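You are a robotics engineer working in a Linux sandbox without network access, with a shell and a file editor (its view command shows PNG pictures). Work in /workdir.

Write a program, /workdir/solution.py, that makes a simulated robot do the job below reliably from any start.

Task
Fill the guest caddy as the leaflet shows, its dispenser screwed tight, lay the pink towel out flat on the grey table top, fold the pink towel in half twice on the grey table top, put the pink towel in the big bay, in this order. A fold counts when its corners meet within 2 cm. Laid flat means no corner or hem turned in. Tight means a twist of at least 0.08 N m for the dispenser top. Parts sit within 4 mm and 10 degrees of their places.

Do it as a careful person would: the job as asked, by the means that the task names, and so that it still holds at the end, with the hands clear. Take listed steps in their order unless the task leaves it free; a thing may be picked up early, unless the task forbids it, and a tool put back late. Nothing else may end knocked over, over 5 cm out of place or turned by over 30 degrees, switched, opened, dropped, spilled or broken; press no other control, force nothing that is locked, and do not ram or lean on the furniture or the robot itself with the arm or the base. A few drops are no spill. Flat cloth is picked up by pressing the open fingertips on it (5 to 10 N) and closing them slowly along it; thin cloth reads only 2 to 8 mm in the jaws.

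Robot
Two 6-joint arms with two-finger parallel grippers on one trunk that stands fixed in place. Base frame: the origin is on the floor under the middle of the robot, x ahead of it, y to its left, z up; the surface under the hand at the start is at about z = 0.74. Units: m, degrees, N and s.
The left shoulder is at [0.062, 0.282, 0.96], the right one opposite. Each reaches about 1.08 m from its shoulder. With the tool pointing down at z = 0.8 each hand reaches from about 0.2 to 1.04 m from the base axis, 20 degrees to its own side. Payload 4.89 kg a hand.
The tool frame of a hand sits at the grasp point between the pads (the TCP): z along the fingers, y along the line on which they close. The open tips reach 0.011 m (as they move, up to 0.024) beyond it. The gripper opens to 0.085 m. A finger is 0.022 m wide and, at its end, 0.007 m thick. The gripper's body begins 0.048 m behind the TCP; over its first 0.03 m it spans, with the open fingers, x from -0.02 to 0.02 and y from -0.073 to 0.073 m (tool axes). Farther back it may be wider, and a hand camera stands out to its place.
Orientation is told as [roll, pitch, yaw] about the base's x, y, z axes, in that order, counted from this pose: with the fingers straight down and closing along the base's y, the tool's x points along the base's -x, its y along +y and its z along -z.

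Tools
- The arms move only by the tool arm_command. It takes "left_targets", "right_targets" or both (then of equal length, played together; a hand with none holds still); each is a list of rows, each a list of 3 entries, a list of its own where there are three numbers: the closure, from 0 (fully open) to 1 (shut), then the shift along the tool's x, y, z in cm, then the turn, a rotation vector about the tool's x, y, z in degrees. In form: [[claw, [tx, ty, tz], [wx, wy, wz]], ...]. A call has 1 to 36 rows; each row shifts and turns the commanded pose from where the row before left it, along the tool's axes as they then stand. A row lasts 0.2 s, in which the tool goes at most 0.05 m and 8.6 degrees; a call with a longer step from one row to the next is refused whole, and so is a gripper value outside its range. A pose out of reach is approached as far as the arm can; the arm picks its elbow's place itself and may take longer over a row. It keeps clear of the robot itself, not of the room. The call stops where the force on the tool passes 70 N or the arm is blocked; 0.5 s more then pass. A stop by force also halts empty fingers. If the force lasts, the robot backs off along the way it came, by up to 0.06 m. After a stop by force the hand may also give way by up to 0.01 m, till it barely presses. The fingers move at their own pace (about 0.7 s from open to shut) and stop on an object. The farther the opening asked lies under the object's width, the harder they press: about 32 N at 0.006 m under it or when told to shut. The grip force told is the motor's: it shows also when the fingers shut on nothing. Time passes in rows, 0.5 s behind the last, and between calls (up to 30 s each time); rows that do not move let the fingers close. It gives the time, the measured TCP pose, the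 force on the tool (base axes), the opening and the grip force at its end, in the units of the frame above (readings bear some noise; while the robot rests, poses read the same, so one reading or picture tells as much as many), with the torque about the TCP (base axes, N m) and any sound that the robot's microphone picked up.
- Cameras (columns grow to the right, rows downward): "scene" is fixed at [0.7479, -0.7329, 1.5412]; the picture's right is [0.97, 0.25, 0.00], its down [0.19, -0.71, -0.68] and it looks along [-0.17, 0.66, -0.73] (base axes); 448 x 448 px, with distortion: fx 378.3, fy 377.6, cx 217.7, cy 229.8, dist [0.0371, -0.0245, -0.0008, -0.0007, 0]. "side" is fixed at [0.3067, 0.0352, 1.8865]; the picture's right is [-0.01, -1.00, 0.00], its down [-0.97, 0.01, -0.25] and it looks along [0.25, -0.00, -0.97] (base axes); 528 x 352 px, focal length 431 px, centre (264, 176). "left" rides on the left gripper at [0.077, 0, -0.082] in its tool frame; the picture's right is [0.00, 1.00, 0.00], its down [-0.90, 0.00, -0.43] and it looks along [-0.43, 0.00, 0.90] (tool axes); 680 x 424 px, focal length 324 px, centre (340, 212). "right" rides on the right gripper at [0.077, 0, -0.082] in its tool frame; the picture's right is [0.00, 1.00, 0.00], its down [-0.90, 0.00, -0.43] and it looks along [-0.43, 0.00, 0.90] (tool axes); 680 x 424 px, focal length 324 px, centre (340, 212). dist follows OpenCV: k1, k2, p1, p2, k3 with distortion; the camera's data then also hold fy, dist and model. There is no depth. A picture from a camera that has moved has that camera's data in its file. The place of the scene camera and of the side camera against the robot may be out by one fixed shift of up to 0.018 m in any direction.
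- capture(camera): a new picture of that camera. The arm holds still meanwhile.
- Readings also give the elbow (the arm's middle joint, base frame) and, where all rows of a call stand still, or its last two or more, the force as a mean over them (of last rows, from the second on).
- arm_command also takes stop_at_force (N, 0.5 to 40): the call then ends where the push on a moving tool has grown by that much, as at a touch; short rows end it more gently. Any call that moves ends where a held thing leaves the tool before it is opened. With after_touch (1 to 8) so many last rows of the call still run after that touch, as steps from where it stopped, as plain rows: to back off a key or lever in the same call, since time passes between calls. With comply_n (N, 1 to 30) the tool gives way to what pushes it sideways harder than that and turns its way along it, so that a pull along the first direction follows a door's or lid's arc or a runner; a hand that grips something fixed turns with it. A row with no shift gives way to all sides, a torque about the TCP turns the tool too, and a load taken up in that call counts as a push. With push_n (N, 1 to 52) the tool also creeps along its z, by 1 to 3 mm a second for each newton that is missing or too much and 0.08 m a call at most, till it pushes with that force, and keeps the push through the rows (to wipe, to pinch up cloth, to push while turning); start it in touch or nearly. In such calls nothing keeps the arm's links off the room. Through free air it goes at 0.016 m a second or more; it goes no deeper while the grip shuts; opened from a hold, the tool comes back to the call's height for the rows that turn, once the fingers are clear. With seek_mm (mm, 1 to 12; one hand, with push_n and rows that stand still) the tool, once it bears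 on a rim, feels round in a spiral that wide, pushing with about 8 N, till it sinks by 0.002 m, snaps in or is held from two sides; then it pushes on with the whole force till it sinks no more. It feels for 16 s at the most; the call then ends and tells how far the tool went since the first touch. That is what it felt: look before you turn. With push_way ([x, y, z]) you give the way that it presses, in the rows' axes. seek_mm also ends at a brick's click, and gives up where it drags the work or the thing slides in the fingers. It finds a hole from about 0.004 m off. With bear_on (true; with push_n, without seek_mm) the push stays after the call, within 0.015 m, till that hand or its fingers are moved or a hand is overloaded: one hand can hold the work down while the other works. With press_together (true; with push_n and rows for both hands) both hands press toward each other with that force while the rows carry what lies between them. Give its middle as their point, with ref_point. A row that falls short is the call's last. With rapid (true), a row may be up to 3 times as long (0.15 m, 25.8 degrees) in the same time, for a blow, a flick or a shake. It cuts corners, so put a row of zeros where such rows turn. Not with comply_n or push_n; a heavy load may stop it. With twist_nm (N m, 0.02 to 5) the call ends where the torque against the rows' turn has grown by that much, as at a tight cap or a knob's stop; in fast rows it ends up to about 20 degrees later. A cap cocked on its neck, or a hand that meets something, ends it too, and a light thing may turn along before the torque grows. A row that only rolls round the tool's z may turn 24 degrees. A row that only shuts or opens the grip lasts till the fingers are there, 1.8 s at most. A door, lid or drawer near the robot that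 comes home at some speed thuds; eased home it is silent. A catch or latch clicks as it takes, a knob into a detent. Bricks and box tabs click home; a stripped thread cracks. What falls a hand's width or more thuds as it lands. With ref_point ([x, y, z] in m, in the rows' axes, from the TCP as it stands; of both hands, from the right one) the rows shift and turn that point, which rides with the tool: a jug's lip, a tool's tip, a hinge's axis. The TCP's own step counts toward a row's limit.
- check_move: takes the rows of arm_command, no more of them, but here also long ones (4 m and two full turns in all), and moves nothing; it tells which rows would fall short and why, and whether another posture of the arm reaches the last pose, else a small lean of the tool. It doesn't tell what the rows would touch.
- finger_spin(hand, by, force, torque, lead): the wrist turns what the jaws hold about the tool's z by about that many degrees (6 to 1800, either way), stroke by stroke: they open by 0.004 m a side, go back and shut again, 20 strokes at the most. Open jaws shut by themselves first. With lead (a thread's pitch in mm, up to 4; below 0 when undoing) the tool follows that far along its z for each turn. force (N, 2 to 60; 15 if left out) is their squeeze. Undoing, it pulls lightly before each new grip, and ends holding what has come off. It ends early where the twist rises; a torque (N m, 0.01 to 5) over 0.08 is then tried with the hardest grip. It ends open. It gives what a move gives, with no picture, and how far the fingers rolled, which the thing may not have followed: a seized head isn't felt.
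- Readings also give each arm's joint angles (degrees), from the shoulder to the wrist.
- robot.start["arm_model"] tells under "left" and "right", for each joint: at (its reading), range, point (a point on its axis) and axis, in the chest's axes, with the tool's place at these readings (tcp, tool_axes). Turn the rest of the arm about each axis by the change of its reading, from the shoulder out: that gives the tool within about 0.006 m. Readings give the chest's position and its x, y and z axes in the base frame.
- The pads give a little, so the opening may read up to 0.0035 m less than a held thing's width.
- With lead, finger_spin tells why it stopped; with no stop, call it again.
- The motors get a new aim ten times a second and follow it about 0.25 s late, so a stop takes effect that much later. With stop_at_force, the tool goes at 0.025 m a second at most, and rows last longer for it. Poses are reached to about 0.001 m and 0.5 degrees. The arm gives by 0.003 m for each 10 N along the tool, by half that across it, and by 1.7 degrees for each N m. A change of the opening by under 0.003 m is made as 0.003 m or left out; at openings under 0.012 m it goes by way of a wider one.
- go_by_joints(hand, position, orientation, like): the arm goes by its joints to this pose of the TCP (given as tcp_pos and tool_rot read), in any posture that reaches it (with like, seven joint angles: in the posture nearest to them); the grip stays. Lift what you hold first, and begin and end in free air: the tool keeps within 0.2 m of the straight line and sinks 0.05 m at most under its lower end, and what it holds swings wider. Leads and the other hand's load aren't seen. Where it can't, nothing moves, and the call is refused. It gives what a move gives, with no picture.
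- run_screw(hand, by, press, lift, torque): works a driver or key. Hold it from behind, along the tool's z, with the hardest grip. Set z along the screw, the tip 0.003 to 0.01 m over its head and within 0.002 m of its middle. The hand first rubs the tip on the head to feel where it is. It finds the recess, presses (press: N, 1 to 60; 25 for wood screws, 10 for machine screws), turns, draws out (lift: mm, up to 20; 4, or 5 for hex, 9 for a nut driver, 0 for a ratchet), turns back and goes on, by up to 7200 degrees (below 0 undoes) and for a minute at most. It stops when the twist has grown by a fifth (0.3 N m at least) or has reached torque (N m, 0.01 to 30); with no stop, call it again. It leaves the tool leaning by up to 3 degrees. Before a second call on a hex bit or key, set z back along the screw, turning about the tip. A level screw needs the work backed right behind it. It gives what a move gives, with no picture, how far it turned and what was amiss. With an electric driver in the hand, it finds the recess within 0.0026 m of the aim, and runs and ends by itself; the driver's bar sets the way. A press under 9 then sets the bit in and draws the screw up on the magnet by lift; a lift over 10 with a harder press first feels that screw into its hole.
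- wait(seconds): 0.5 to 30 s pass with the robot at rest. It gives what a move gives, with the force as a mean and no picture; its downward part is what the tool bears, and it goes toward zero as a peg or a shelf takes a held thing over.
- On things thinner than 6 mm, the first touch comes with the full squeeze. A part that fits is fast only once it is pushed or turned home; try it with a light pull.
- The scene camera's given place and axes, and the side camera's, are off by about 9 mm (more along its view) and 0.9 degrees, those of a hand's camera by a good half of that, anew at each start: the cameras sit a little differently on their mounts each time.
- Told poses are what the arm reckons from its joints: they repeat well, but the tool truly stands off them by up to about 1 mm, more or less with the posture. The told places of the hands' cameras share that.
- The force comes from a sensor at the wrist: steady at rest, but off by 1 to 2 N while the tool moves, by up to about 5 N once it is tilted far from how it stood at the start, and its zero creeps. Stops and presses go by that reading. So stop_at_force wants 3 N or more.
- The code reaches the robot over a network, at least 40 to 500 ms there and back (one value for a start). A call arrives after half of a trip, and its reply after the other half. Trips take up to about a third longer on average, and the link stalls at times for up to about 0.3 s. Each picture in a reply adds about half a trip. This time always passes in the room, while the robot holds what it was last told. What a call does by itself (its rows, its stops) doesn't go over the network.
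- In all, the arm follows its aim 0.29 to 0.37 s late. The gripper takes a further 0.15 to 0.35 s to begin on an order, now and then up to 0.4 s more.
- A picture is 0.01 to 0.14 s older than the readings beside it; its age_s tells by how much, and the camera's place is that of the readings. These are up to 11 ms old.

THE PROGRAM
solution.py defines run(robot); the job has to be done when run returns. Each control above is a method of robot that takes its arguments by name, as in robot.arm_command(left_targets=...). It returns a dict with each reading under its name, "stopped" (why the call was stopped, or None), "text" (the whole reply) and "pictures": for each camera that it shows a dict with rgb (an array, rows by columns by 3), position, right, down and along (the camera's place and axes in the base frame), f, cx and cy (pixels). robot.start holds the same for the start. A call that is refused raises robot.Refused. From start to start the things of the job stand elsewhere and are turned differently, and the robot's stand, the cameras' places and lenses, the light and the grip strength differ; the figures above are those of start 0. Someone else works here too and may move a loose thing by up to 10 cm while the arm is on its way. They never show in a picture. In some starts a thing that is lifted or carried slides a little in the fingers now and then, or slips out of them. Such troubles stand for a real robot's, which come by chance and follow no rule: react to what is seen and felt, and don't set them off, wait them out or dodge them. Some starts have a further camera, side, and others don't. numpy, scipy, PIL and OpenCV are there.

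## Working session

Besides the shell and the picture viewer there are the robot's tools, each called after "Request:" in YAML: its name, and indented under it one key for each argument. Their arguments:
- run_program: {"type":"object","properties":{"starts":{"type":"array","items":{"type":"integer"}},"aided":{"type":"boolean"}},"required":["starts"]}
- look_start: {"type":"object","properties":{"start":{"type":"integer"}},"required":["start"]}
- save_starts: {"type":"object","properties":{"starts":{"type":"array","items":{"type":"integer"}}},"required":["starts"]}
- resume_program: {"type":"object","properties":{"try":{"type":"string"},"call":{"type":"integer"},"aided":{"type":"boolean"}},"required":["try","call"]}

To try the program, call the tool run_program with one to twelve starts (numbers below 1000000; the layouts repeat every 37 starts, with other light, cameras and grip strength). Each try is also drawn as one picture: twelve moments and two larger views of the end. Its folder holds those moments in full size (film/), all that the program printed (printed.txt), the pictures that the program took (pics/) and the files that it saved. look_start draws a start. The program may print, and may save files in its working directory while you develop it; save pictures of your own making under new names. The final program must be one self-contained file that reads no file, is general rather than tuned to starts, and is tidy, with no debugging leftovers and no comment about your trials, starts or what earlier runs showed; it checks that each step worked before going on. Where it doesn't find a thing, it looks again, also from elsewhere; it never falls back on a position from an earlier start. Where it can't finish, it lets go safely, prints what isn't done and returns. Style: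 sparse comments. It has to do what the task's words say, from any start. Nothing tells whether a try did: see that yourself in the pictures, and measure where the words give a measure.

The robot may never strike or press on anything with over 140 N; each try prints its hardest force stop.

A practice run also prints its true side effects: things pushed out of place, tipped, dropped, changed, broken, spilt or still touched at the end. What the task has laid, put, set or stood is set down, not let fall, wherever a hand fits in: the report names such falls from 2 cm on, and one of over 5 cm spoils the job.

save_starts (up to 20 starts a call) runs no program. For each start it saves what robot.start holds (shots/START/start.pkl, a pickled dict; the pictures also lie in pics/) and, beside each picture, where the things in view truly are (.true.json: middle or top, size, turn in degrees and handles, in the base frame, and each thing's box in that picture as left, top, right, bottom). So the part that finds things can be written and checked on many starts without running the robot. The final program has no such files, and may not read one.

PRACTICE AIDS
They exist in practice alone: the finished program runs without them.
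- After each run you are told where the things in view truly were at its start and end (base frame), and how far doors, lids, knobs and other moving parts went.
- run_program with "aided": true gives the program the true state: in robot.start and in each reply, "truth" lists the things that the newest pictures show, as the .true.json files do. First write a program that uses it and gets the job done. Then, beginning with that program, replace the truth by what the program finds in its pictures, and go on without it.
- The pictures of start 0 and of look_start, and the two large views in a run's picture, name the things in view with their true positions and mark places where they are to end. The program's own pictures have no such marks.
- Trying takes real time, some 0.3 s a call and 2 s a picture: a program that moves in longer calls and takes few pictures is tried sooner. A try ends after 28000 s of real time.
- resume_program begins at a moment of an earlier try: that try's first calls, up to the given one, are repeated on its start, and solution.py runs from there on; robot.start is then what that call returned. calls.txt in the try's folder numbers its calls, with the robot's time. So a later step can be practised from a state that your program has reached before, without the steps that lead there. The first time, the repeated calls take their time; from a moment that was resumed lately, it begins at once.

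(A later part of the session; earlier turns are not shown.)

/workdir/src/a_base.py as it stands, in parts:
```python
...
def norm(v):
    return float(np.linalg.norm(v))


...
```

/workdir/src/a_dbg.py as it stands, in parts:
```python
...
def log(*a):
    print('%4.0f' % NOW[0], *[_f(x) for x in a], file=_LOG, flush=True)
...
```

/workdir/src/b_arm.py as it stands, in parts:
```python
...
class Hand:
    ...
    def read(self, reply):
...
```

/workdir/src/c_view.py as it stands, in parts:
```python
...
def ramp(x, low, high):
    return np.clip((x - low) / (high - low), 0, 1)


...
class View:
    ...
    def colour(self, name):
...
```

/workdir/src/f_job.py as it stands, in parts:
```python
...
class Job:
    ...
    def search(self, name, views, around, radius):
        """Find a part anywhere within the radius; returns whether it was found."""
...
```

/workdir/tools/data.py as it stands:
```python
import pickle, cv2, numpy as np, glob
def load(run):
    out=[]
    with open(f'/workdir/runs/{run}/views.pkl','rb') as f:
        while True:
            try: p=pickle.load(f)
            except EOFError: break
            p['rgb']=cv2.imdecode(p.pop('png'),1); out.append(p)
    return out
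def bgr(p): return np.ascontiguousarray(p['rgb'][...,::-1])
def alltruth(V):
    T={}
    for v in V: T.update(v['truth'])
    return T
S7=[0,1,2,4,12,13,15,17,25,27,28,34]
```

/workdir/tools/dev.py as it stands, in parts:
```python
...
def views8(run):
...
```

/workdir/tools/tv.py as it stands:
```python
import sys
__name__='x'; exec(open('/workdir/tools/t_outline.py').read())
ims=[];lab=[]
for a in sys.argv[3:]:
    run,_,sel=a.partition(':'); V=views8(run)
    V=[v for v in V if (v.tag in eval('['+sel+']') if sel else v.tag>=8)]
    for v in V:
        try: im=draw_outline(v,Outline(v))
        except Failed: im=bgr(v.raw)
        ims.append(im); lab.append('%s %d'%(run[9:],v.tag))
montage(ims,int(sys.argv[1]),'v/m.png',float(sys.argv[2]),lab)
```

View /workdir/v/m.png

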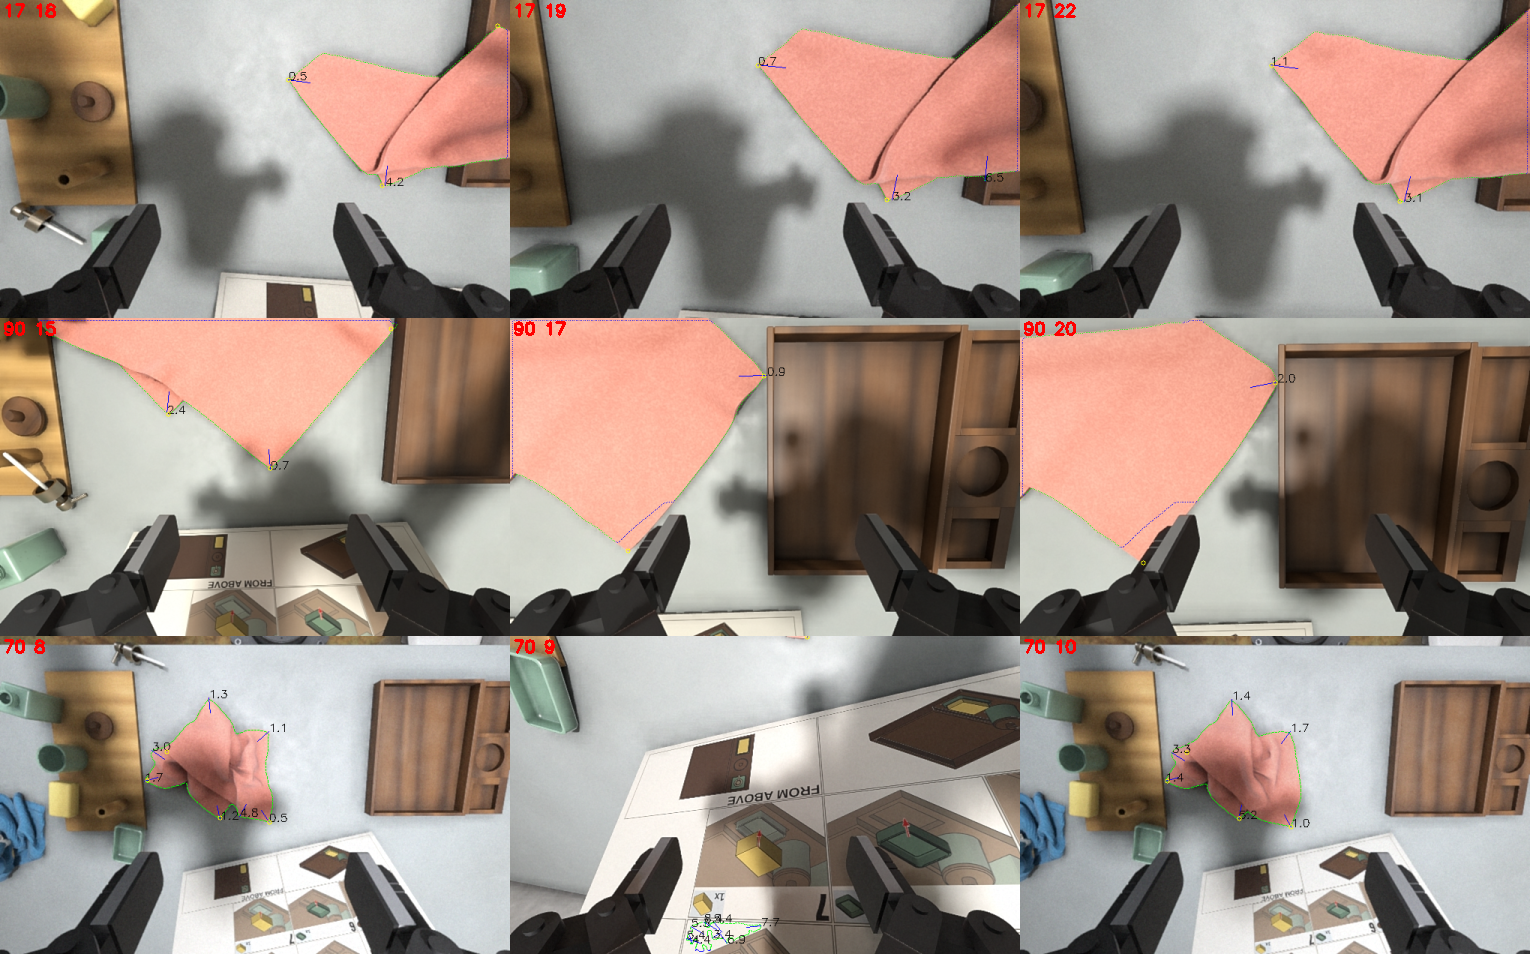

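```bash
cd /workdir; cat > tools/t_miss.py <<'E'
import sys,re,glob,numpy as np,collections
rows=[]
for f in sorted(glob.glob('/workdir/runs/0*/log.txt')):
    if int(f.split('/')[-2][:3])<int(sys.argv[1]): continue
    L=open(f).read().split('\n'); T=None; last={}
    for i,l in enumerate(L):
        m=re.search(r'  T (\[\[.*?\]\])',l)
        if m: T=np.array(eval(m[1]))
        m=re.search(r'trailing (\[.*?\])',l)
        if m: tip=np.array(eval(m[1])); last={'tip':tip}
        m=re.search(r'pinch (\d+ -?\d+ \d+ )?([lr]) off .* yaw (\S+) .* gap (\S+)',l)
        if m and 'tip' in last and T is not None:
            d=np.linalg.norm(T-last['tip'],axis=1); k=d.argmin()
            if d[k]<0.02: rows.append((k,m[1],float(m[4]),f.split('/')[-2]))
            if float(m[4])>2.1: last={}
for k in range(4): print(k,[(r[1],r[2]) if r[1] else r[2] for r in rows if r[0]==k])
E
python tools/t_miss.py 9; grep -B3 -A1 "pinch" runs/020_start90/log.txt | grep "  T \|pinch" | tail -6 | cut -c1-140
```

```text
0 [7.6, 2.7, 0.0, 1.7, 6.4, 3.2, 4.0, 4.3, 4.1, 5.1, 6.8, 5.4, 0.0, 0.0, 3.3, 2.6, ('42 0 3 ', 6.1), ('42 3 1 ', 0.0), ('49 6 1 ', 5.2), ('42 0 3 ', 4.1), ('50 6 0 ', 3.9), ('42 6 0 ', 0.0), ('49 9 0 ', 5.5), ('42 5 3 ', 0.0), ('42 0 3 ', 6.8), ('42 3 1 ', 0.0), ('49 6 1 ', 4.1), ('50 3 1 ', 0.0), ('57 6 1 ', 5.3)]
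1 [1.3, 7.6, ('50 3 1 ', 6.2), ('50 0 3 ', 7.6), ('42 6 0 ', 8.7)]
2 [('42 0 3 ', 0.0), ('49 3 3 ', 0.0), ('56 6 3 ', 0.0), ('63 9 3 ', 0.0)]
3 [4.1, ('50 3 1 ', 5.9), ('50 0 3 ', 4.4), ('42 0 3 ', 6.3), ('42 0 3 ', 4.8)]
 221   T [[0.336,-0.388,0.753],[0.478,-0.239,0.743],[0.354,0.071,0.743],[0.555,-0.092,0.751]] 0.630 0.776 sides [0.206,0.334,0.259,0.368]
 230 pinch 56 9 1 l off [  1.3 -27.3  -2.1] yaw 2 F [0.5,0.6,1.4] gap 0.0 
 236   T [[0.336,-0.388,0.753],[0.478,-0.238,0.743],[0.353,0.071,0.743],[0.555,-0.09,0.751]] 0.630 0.777 sides [0.207,0.333,0.258,0.37]
 246 pinch 63 12 1 l off [  1.2 -31.2  -0.8] yaw 2 F [0.9,1.5,6.1] gap 0.0 
 252   T [[0.337,-0.388,0.753],[0.478,-0.239,0.743],[0.346,0.071,0.743],[0.555,-0.09,0.751]] 0.640 0.777 sides [0.205,0.337,0.264,0.369]
 252 FAILED the cloth could not be pinched
```

```bash
cd /workdir; grep "pic" runs/020_start54/log.txt | tail -10 | tr '\n' ' '; python tools/tv.py 3 0.75 020_start54:14,15,16,18,19,20,21,22
```

```text
 161 pic 13 r  175 pic 14 l  175 pic 15 r  178 pic 16 l  178 pic 17 r  187 pic 18 r  201 pic 19 r  204 pic 20 r  212 pic 21 l  242 pic 22 l 
```

View /workdir/v/m.png

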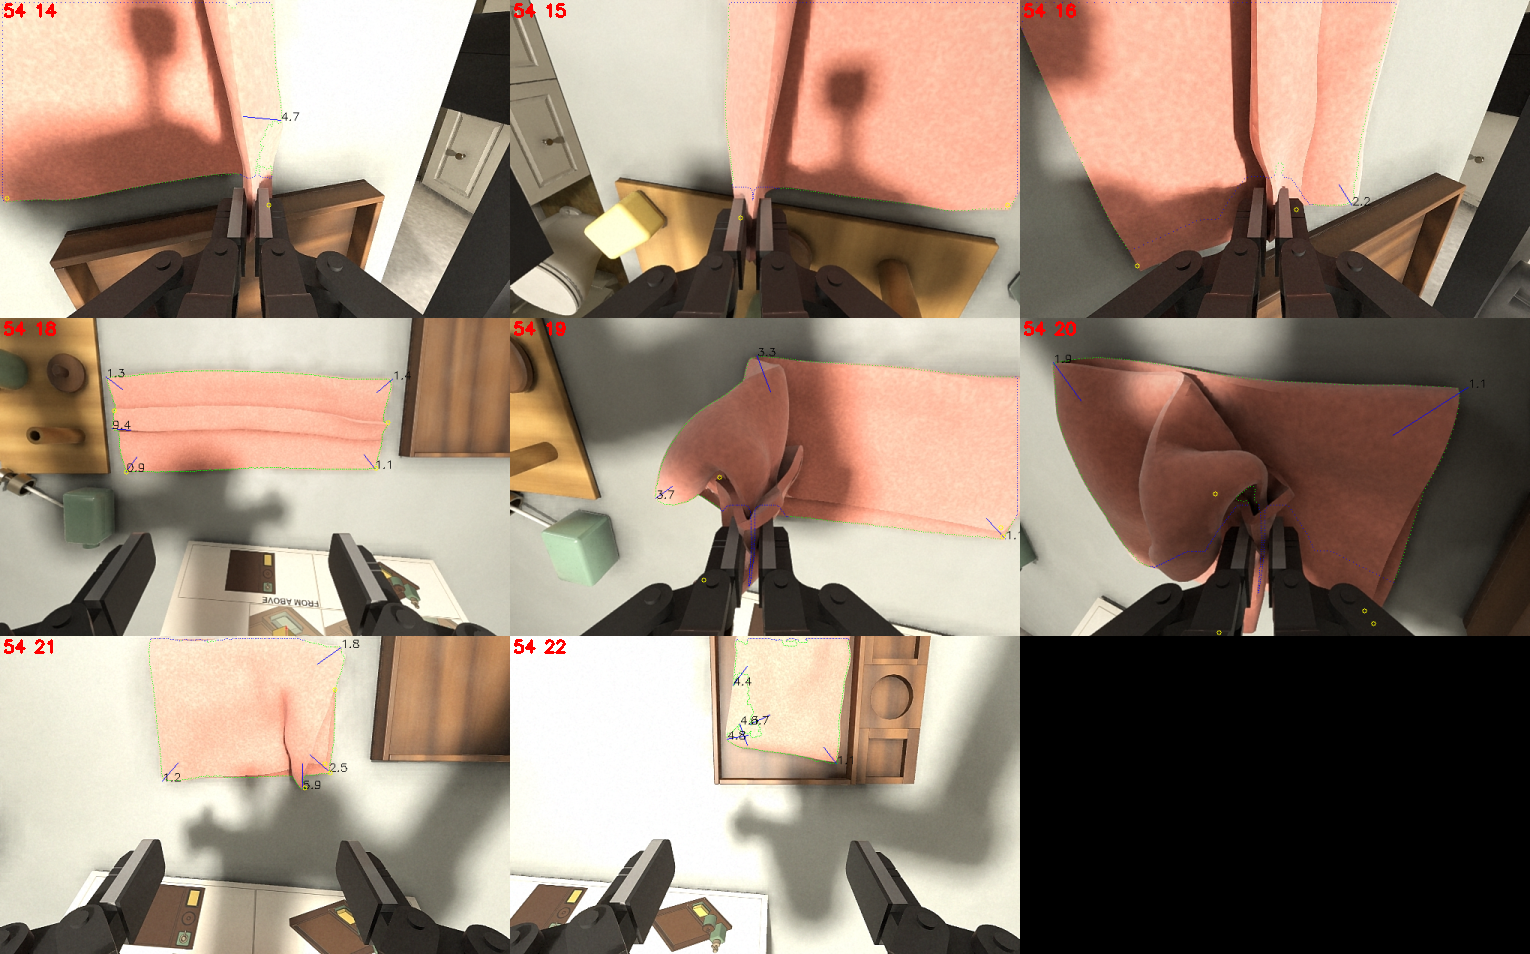

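```bash
cd /workdir; for a in "53 158" "53 190" "165 108" "33 136" "107 196" "107 300" "16 161" "128 170" "17 222"; do set -- $a; grep "^ *$2 " runs/020_start$1/log.txt | grep -v carry | cut -c1-200 | sed 's/ sides.*//'; done
```

```text
 158 pic 12 r
 158   T [[0.602,-0.363,0.743],[0.35,-0.343,0.743],[0.335,0.051,0.743],[0.606,0.038,0.744]] 0.990 0.749
 158   O [0.465,-0.157] -1.3 [0.281,0.424] area 1.028 whole  [0.349,-0.361]:2.8 [0.601,-0.365]:1.0 [0.609,0.037]:1.1 [0.336,0.056]:1.0
 190 pic 13 r
 190   T [[0.587,-0.36,0.743],[0.342,-0.363,0.743],[0.34,0.048,0.743],[0.611,0.043,0.745]] 0.990 0.768
 190   O [0.472,-0.158] -1.0 [0.283,0.421] area 1.033 whole  [0.337,-0.364]:0.9 [0.614,0.042]:1.3 [0.341,0.053]:1.0
 108 pic 10 r
 108   T [[0.599,-0.403,0.753],[0.461,-0.328,0.749],[0.392,0.038,0.75],[0.659,0.007,0.746]] 0.930 0.773
 108   O [0.502,-0.183] -7.9 [0.285,0.419] area 0.963 whole  [0.598,-0.41]:1.0 [0.66,0.006]:1.0 [0.389,0.044]:1.1
 136 pic 13 r
 136   T [[0.436,-0.306,0.766],[0.706,-0.3,0.748],[0.721,0.076,0.746],[0.471,0.104,0.743]] 0.900 0.766
 136   O [0.572,-0.11] -2.4 [0.287,0.422] area 0.943 whole  [0.426,-0.317]:1.5 [0.709,-0.302]:1.2 [0.471,0.107]:0.8
 196 pic 15 r
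 196   T [[0.541,0.028,0.743],[0.674,0.078,0.771],[0.715,-0.288,0.743],[0.441,-0.291,0.743]] 0.840 0.781
 196   O [0.582,-0.102] -1.7 [0.279,0.387] area 0.864 whole  [0.439,-0.291]:1.2 [0.716,-0.292]:1.1 [0.713,0.084]:2.3 [0.479,0.056]:1.8
 300 pic 20 r
 300   T [[0.582,-0.028,0.743],[0.727,0.121,0.753],[0.72,-0.285,0.743],[0.448,-0.262,0.743]] 0.820 0.778
 300   O [0.589,-0.076] -1.5 [0.277,0.42] area 0.842 whole  [0.447,-0.261]:1.3 [0.719,-0.289]:1.1 [0.728,0.126]:2.4
 300 END the towel could not be laid flat
 161 pic 13 r
 161   T [[0.416,-0.384,0.743],[0.495,-0.317,0.748],[0.558,0.038,0.743],[0.368,0.026,0.743]] 0.710 0.780
 161   O [0.486,-0.169] 1.4 [0.226,0.427] area 0.728 whole  [0.414,-0.385]:0.6 [0.58,-0.35]:2.4 [0.369,0.028]:0.9
 170 pic 13 r
 170   T [[0.348,-0.119,0.743],[0.521,0.022,0.743],[0.478,-0.181,0.743],[0.628,-0.361,0.743]] 0.610 0.768
 170   O [0.565,-0.135] -44.3 [0.41,0.281] area 0.637 whole  [0.627,-0.363]:1.6 [0.457,0.052]:2.0 [0.345,-0.12]:0.9
 222 pic 16 r
 222   T [[0.645,-0.086,0.747],[0.506,0.009,0.748],[0.56,-0.179,0.743],[0.394,-0.37,0.743]] 0.570 0.776
 222   O [0.428,-0.141] -38.6 [0.272,0.404] area 0.586 whole  [0.645,-0.086]:0.6 [0.49,0.068]:1.5 [0.376,0.017]:2.7
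```

```bash
cd /workdir; python tools/tv.py 3 0.75 020_start53:12,13 020_start165:10 020_start33:13 020_start107:15,20; sed -n 1,140p src/c_view.py
```

```text
# Hue (degrees in log chroma against the table), its spread, the least and the most saturation.
COLOURS = {
    'green': (-147, 24, 0.075, 9),
    'yellow': (-84, 11, 0.09, 9),
    'board': (-56, 9, 0.2, 9),
    'wood': (-35, 11, 0.11, 9),
    'pink': (-12, 9, 0.2, 9),
    'metal': (-45, 24, 0.04, 0.3),
    'blue': (150, 25, 0.2, 9),
}


def ramp(x, low, high):
    return np.clip((x - low) / (high - low), 0, 1)


def sample(image, uv):
    """Bilinear values of an image at an array of pixel positions."""
    flat = uv.reshape(-1, 2).astype(np.float32)
    n = len(flat)
    flat = np.resize(flat, (n // 1024 + 1, 1024, 2))
    out = cv2.remap(image, flat, None, cv2.INTER_LINEAR, borderMode=cv2.BORDER_CONSTANT)
    return out.reshape((-1,) + image.shape[2:])[:n].reshape(uv.shape[:-1] + image.shape[2:])


CAMERA = Pose([0.077, 0, -0.082], rot([0, -25.4, 0]) @ rz(90))


class View:
    """One picture of a hand camera; mount is that camera's shared correction."""

    def __init__(self, picture, mount, hand, gap):
        self.told = hand @ CAMERA
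        self.mount, self.hand, self.gap = mount, hand, gap
        self.f, self.centre = picture['f'], vec(picture['cx'] - 0.5, picture['cy'] - 0.5)
        logs = np.log(cv2.GaussianBlur(picture['rgb'].astype(np.float32), (0, 0), 0.7) + 8)
        self.size = logs.shape[1::-1]
        self.light = logs.mean(axis=2)
        chroma = np.dstack([logs[..., 0] - logs[..., 1], logs[..., 2] - logs[..., 1]])
        some = chroma[::3, ::3][(self.light[::3, ::3] > 4.2) & (self.light[::3, ::3] < 5.5)]
        counts = np.histogram2d(*some.T, bins=41, range=[[-0.205, 0.205]] * 2)[0]
        grey = np.unravel_index(cv2.GaussianBlur(counts, (0, 0), 1).argmax(), counts.shape)
        self.chroma = chroma - np.float32(mount.setdefault('grey', (vec(*grey) - 20) * 0.01))
        self.saturation, hue = cv2.cartToPolar(self.chroma[..., 0], self.chroma[..., 1], angleInDegrees=True)
        self.hue, self.burnt = hue, logs[..., 0] > math.log(254)
        self.maps = {}
        self.update()

    def update(self):
        self.pose = self.told @ self.mount['fix']
        self.eye = self.pose.p
        self.clear = np.zeros(self.size[::-1], np.float32)
        self.clear[3:-3, 3:-3] = 1
        for piece in finger_outlines(self.gap):
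            hull = cv2.convexHull(self.project(self.hand(piece)).astype(np.int32))
            cv2.fillConvexPoly(self.clear, hull, 0)
            cv2.polylines(self.clear, [hull], True, 0, 11 if self.mount['known'] else 45)

    def project(self, points, pose=None):
        pose = pose or self.pose
        q = (points - pose.p) @ pose.R
        return q[..., :2] * (self.f / np.maximum(q[..., 2:], 0.01)) + self.centre

    def ground(self, uv, z):
        """Where the rays of these pixels meet the level z."""
        uv = (np.asarray(uv, float) - self.centre) / self.f
        rays = np.concatenate([uv, np.ones_like(uv[..., :1])], axis=-1) @ self.pose.R.T
        return self.eye + rays * ((z - self.eye[2]) / np.minimum(rays[..., 2:], -0.05))

    def colour(self, name):
        if name not in self.maps:
            hue, spread, least, most = COLOURS[name]
            off = np.abs((self.hue - hue + 180) % 360 - 180)
            self.maps[name] = (ramp(off, 1.6 * spread, 0.8 * spread) * ramp(self.saturation, 0.6 * least, 1.4 * least)
                               * ramp(self.saturation, 1.2 * most, 0.8 * most) * ramp(self.light, 3.2, 3.6)).astype(np.float32)
            if name == 'pink':
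                self.maps[name][self.burnt & (self.chroma[..., 0] > 0.035) & (np.abs(self.chroma[..., 1] + 0.095) < 0.075)] = 1
        return self.maps[name]

    def features(self, name):
        """Brightness, chroma and the share of one colour, in one image."""
        if (name,) not in self.maps:
            self.maps[name,] = np.dstack([self.light, self.chroma, self.colour(name)])
        return self.maps[name,]

    def ridges(self):
        """For eight directions, how near each pixel is to an edge that faces that way."""
        if 'ridges' not in self.maps:
            image = np.dstack([self.light, 1.5 * cv2.GaussianBlur(self.chroma, (0, 0), 0.8)])
            gx, gy = (cv2.Sobel(image, -1, *d, scale=0.25) for d in ((1, 0), (0, 1)))
            xx, yy, xy = ((a * b).sum(axis=2) for a, b in ((gx, gx), (gy, gy), (gx, gy)))
            power = xx + yy + 1e-9
            strength = power / (power + 0.1 ** 2) * self.clear
            maps = []
            for a in np.arange(8) * np.pi / 4:
                facing = (((xx - yy) * math.cos(a) + 2 * xy * math.sin(a)) / power).clip(0) ** 2
                maps.append(cv2.blur(cv2.dilate(strength * facing, np.ones((3, 3), np.uint8)), (3, 3)))
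            self.maps['ridges'] = np.array(maps)
        return self.maps['ridges']

    def sees(self, points):
        return sample(self.clear, self.project(points)) > 0.9


def finger_outlines(gap):
    """Convex outlines of what the gripper's own camera sees of it, in tool axes."""
    tip, y = tip_reach(gap), gap / 2
    pieces = []
    for s in (-1, 1):
        pad = [(y, tip), (y + 0.008, tip), (y + 0.014, tip - 0.02), (y, tip - 0.04), (y + 0.018, tip - 0.04)]
        link = [(y, tip - 0.038), (y + 0.022, tip - 0.038), (0.075, -0.055), (max(0, y - 0.025), -0.055)]
        pieces.append(np.array([(x, s * a, z) for x in (-0.011, 0.011) for a, z in pad]))
        pieces.append(np.array([(x, s * a, z) for x in (-0.016, 0.016) for a, z in link]))
    return pieces


def ring(radius, z=0.0, x=0.0, y=0.0, n=28):
    a = np.arange(n) * 2 * np.pi / n
    return np.c_[x + radius * np.cos(a), y + radius * np.sin(a), np.full(n, z)]


def frame(hx, hy, z=0.0, r=0.0, x=0.0, y=0.0):
    """A rectangle of half sizes hx, hy with corners of radius r, anticlockwise."""
    out = []
    for k, (sx, sy) in enumerate(((1, 1), (-1, 1), (-1, -1), (1, -1))):
        for a in np.linspace(90 * k, 90 * k + 90, 4 if r else 1):
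            out.append(vec(x + sx * (hx - r), y + sy * (hy - r), z) + r * heading(a))
    return np.array(out)


def resample(loop, spacing, along=(0, 0, 0)):
    """Points and tangents on a closed polyline, evenly spaced as seen along a direction."""
    closed = np.vstack([loop, loop[:1]])
    steps = np.diff(closed, axis=0)
    lengths = np.linalg.norm(steps - np.outer(steps @ along, along), axis=1) + 1e-9
    ends = np.cumsum(lengths)
    n = max(6, int(ends[-1] / spacing))
    s = (np.arange(n) + 0.5) * ends[-1] / n
```

View /workdir/v/m.png

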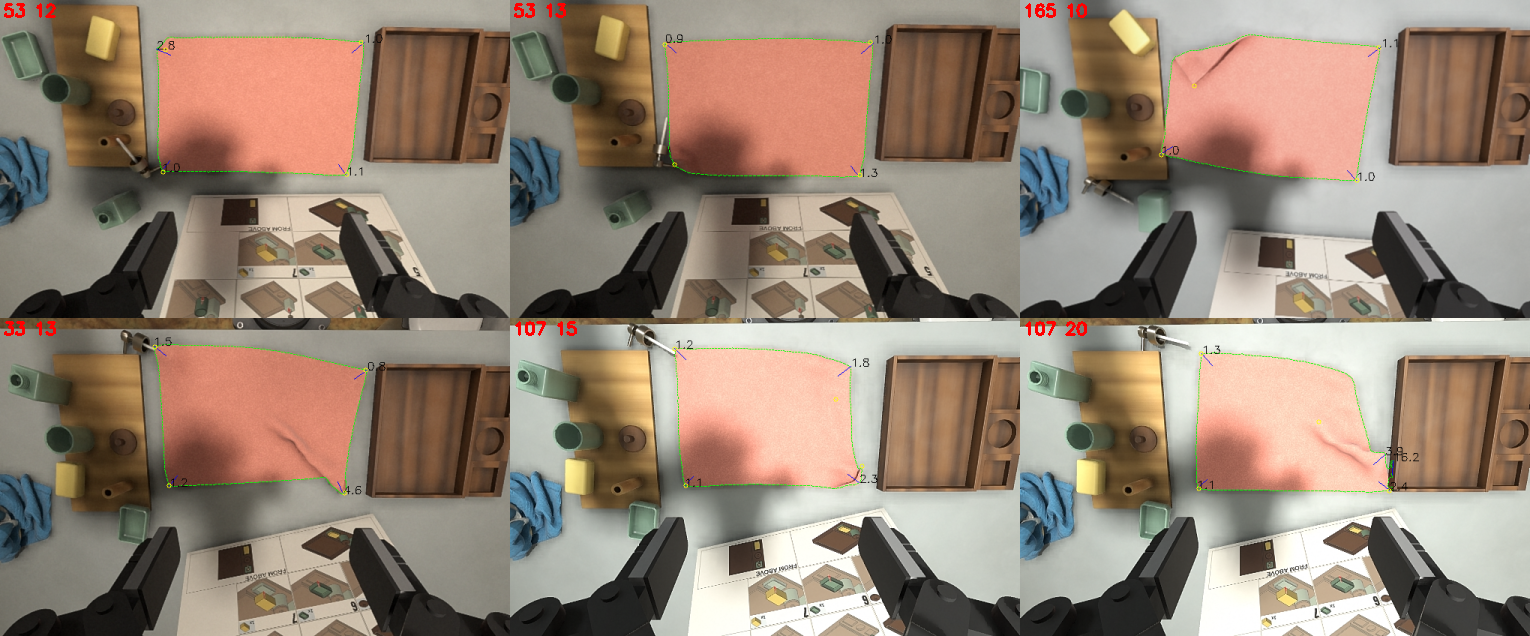

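```bash
cd /workdir; cat > /tmp/t.py <<'E'
import sys
__name__='x'; exec(open('/workdir/tools/t_outline.py').read())
V={v.tag:v for v in views8('020_start54')}
for tag,pts in ((22,[(300,60),(295,110),(320,100),(380,80),(330,170),(260,100),(100,100),(500,200),(420,190)]),(14,[(350,200),(360,150),(330,100),(450,100)]),(21,[(300,100),(420,60),(100,100)])):
    v=V[tag]
    for x,y in pts: print(tag,(x,y),v.raw[y,x],v.chroma[y,x].round(3),round(float(v.hue[y,x])),v.colour('pink')[y,x].round(2))
E
python /tmp/t.py; python -c "
import pickle;s=pickle.load(open('shots/0/start.pkl','rb'));print(s['arm_model']['left']['range'])"; cat tools/t_outline.py | head -30
```

```text
[[-170.0, 170.0], [-95.0, 112.0], [0.0, 0.0], [2.0, 164.0], [-66.0, 273.0], [-170.0, 170.0], [-175.0, 175.0]]
exec(open('/workdir/tools/dev.py').read())
def draw_outline(v,o,s=1):
    im=bgr(v.raw).copy()
    for u,r in zip(v.project(o.points),o.real): cv2.circle(im,tuple(u.round().astype(int)),0,(0,255,0) if r else (255,0,0),-1)
    for c in o.corners:
        a,b=v.project(np.array([c.tip,c.tip+0.03*c.inward])).round().astype(int)
        cv2.line(im,tuple(a),tuple(b),(255,0,0),1); cv2.putText(im,'%.1f'%c.fault,tuple(a),0,0.5,(0,0,0),1)
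    t=v.raw['truth'].get('pink towel')
    if t:
        for k,u in enumerate(v.project(np.array(t['own_corners']))): cv2.circle(im,tuple(u.round().astype(int)),3,(0,255,255),1)
    return im
if __name__=='__main__':
    ims=[]
    for s in S7:
        V,T=cal7(s,['over','sur','cal'])
        best=None
        for v in V:
            try: o=Outline(v)
            except Failed: continue
            q=o.real.mean()*unit(v.eye-o.middle)[2]
            if not best or q>best[0]: best=(q,v,o)
        _,v,o=best; im=draw_outline(v,o); u=v.project(o.middle)
        ims.append(cv2.getRectSubPix(im,(300,300),(float(u[0]),float(u[1]))))
        c=o.freest()
        print(s,'%.2f'%c.fault,np.round(np.linalg.norm((np.array(T['pink towel']['own_corners'])-c.tip)[:,:2],axis=1),3))
    montage(ims,6,'v/m.png')Traceback (most recent call last):
  File "/tmp/t.py", line 6, in <module>
    for x,y in pts: print(tag,(x,y),v.raw[y,x],v.chroma[y,x].round(3),round(float(v.hue[y,x])),v.colour('pink')[y,x].round(2))
                                    ~~~~~^^^^^
KeyError: (60, 300)
```

```bash
cd /workdir; sed -i "s/v.raw\[y,x\]/v.raw['rgb'][y,x]/" /tmp/t.py; python /tmp/t.py; cat tools/dev.py
```

```text
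22 (300, 60) [250 237 201] [ 0.043 -0.069] 302 1.0
22 (295, 110) [245 239 205] [ 0.014 -0.063] 282 0.0
22 (320, 100) [255 249 214] [ 0.021 -0.065] 288 0.0
22 (380, 80) [253 231 197] [ 0.072 -0.074] 314 1.0
22 (330, 170) [232 201 176] [ 0.126 -0.045] 341 0.08
22 (260, 100) [255 255 237] [-0.007  0.016] 114 0.0
22 (100, 100) [255 255 255] [-0.01  0.08] 97 0.0
22 (500, 200) [153 149 137] [ 0.013 -0.005] 340 0.0
22 (420, 190) [64 45 33] [ 0.291 -0.195] 326 0.0
14 (350, 200) [252 243 219] [ 0.028 -0.019] 326 0.0
14 (360, 150) [254 234 208] [ 0.065 -0.039] 329 1.0
14 (330, 100) [255 234 203] [ 0.077 -0.056] 324 1.0
14 (450, 100) [251 252 253] [-0.013  0.081] 99 0.0
21 (300, 100) [254 205 174] [ 0.191 -0.075] 339 1.0
21 (420, 60) [249 223 192] [ 0.094 -0.058] 328 1.0
21 (100, 100) [250 247 229] [-0.001  0.003] 105 0.0
import sys; sys.path.insert(0,'/workdir/tools')
from data import *; from mont import montage; import time
import glob as _g, os; os.chdir('/workdir')
for _file in sorted(_g.glob("/workdir/src/[a-w]_*.py")): exec(compile(open(_file).read(),_file,"exec"))
def mkviews(V,mounts=None):
    mounts=mounts or {s:{'fix':Pose([0,0,0]),'known':False} for s in('left','right')}
    out=[]
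    for p in V:
        if 'tool' not in p: continue
        v=View(p,mounts[p['cam']],Pose(p['tool'][0],p['tool'][1]),p['tool'][2]); v.raw=p; v.tag=p['tag']; v.cam=p['cam']; out.append(v)
    return out,mounts
def draw(v,items,s=2,centre=None,r=90,matches=False):
    im=bgr(v.raw).copy(); im[v.clear==0]=im[v.clear==0]//2+np.uint8([60,0,0])
    im=cv2.resize(im,None,fx=s,fy=s,interpolation=cv2.INTER_CUBIC)
    for sh,po in items:
        P,uv,n,k=sh.edges(v,po)
        for u,kk in zip(uv,k): cv2.circle(im,tuple(((u+0.5)*s*8-4).astype(int)),8,(0,0,255) if kk==2 else (255,0,0),-1,cv2.LINE_AA,3)
    if centre is not None:
        u=(v.project(centre)+.5)*s; im=cv2.getRectSubPix(im,(2*r*s,2*r*s),(float(u[0]),float(u[1])))
    return im
def fitdims(make,d0,cases,reaches=(3,2,2),free=None):
    """cases: list of (pose, views); make(d)->Shape; estimates dims with poses fixed"""
    d=np.array(d0,float)
    for reach in reaches:
        sh=make(d); Js=[];rs=[];ws=[]
        alts=[make(d+0.0002*e) for e in np.eye(len(d))]
        for po,views in cases:
            for v in views:
                m=match_edges(sh,po,v,reach)
                if not m: continue
                P,uv,n,k=sh.edges(v,po); J=[]
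                for a in alts:
                    P2,uv2,n2,k2=a.edges(v,po)
                    if len(P2)==0: J.append(np.zeros(len(P))); continue
                    D=np.linalg.norm(P[:,None]-P2[None],axis=2)+(k[:,None]!=k2[None])*1+(n@n2.T<0.95)*1; j=D.argmin(1)
                    J.append(np.clip(((uv2[j]-uv)*(n+n2[j])/2).sum(1)*(D.min(1)<sh.spacing),-1,1))
                Js.append(np.array(J).T); rs.append(m[4]); ws.append(m[3])
        J=np.vstack(Js); r=np.concatenate(rs); w0=np.concatenate(ws); dx=np.zeros(len(d))
        for _ in range(6):
            w=w0/(1+((r-J@dx)/(0.4*reach))**2)**2
            dx=np.linalg.solve(J.T@(J*w[:,None])+0.05*np.eye(len(d)),J.T@(w*r))
        d=d+dx*0.0002
    return d
def cal7(s,tags=None):
    MM=pickle.load(open('/workdir/v/mounts7.pkl','rb'))[s]
    M={k:{'fix':Pose(m[0],m[1]),'known':True,'grey':m[2]} for k,m in MM.items()}
    raw=load(f'007_start{s}'); T=alltruth(raw)
    return mkviews([p for p in raw if tags is None or p['tag'] in tags],M)[0],T
NAMES={'bottle':'square dispenser bottle','jar':'round guest jar','lid':'wooden jar lid','holder':'oblong soap holder','soap':'yellow guest soap','pump':'dispenser top','board':'guest set board'}

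def views8(run):
    out=[]; M={}
    for p in load(run):
        m={'fix':Pose(p['fix'][0],p['fix'][1]),'known':True}
        if p['fix'][2] is not None: m['grey']=p['fix'][2]
        M[p['cam']]=M.get(p['cam']) or m
        if norm(p['fix'][0])>0 and norm(M[p['cam']]['fix'].p)==0: M[p['cam']]['fix']=m['fix']
        out.append(p)
    return mkviews(out,M)[0]
def room_of(v):
    r=Room(); P={k:Pose(*q) for k,q in v.raw['parts'].items()}
    r.caddy,r.board,r.leaflet=(P.pop(k,None) for k in('caddy','board','leaflet')); r.parts=P; return r
```

```bash
cd /workdir; python - <<'E'
p='src/c_view.py'; s=open(p).read()
s=s.replace("self.hue, self.burnt = hue, logs[..., 0] > math.log(254)","self.hue, self.burnt = hue, ramp(logs[..., 0], math.log(215), math.log(252))")
s=s.replace("""                self.maps[name][self.burnt & (self.chroma[..., 0] > 0.035) & (np.abs(self.chroma[..., 1] + 0.095) < 0.075)] = 1
""","""                red, blue = self.chroma[..., 0], self.chroma[..., 1]
                self.maps[name][(self.burnt > 0) & (red - blue > 0.14 - 0.095 * self.burnt) & (red > 0.12 - 0.115 * self.burnt)
                                & (np.abs(blue + 0.091) < 0.079)] = 1
""")
open(p,'w').write(s)
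E
grep -n burnt src/*.py | cut -c1-80; python tools/tv.py 4 0.56 020_start54:8,9,10,11,12,13,14,21,22 020_start107:8,12,16
```

```text
src/c_view.py:47:        self.hue, self.burnt = hue, ramp(logs[..., 0], math.log
src/c_view.py:80:                self.maps[name][(self.burnt > 0) & (red - blue 
```

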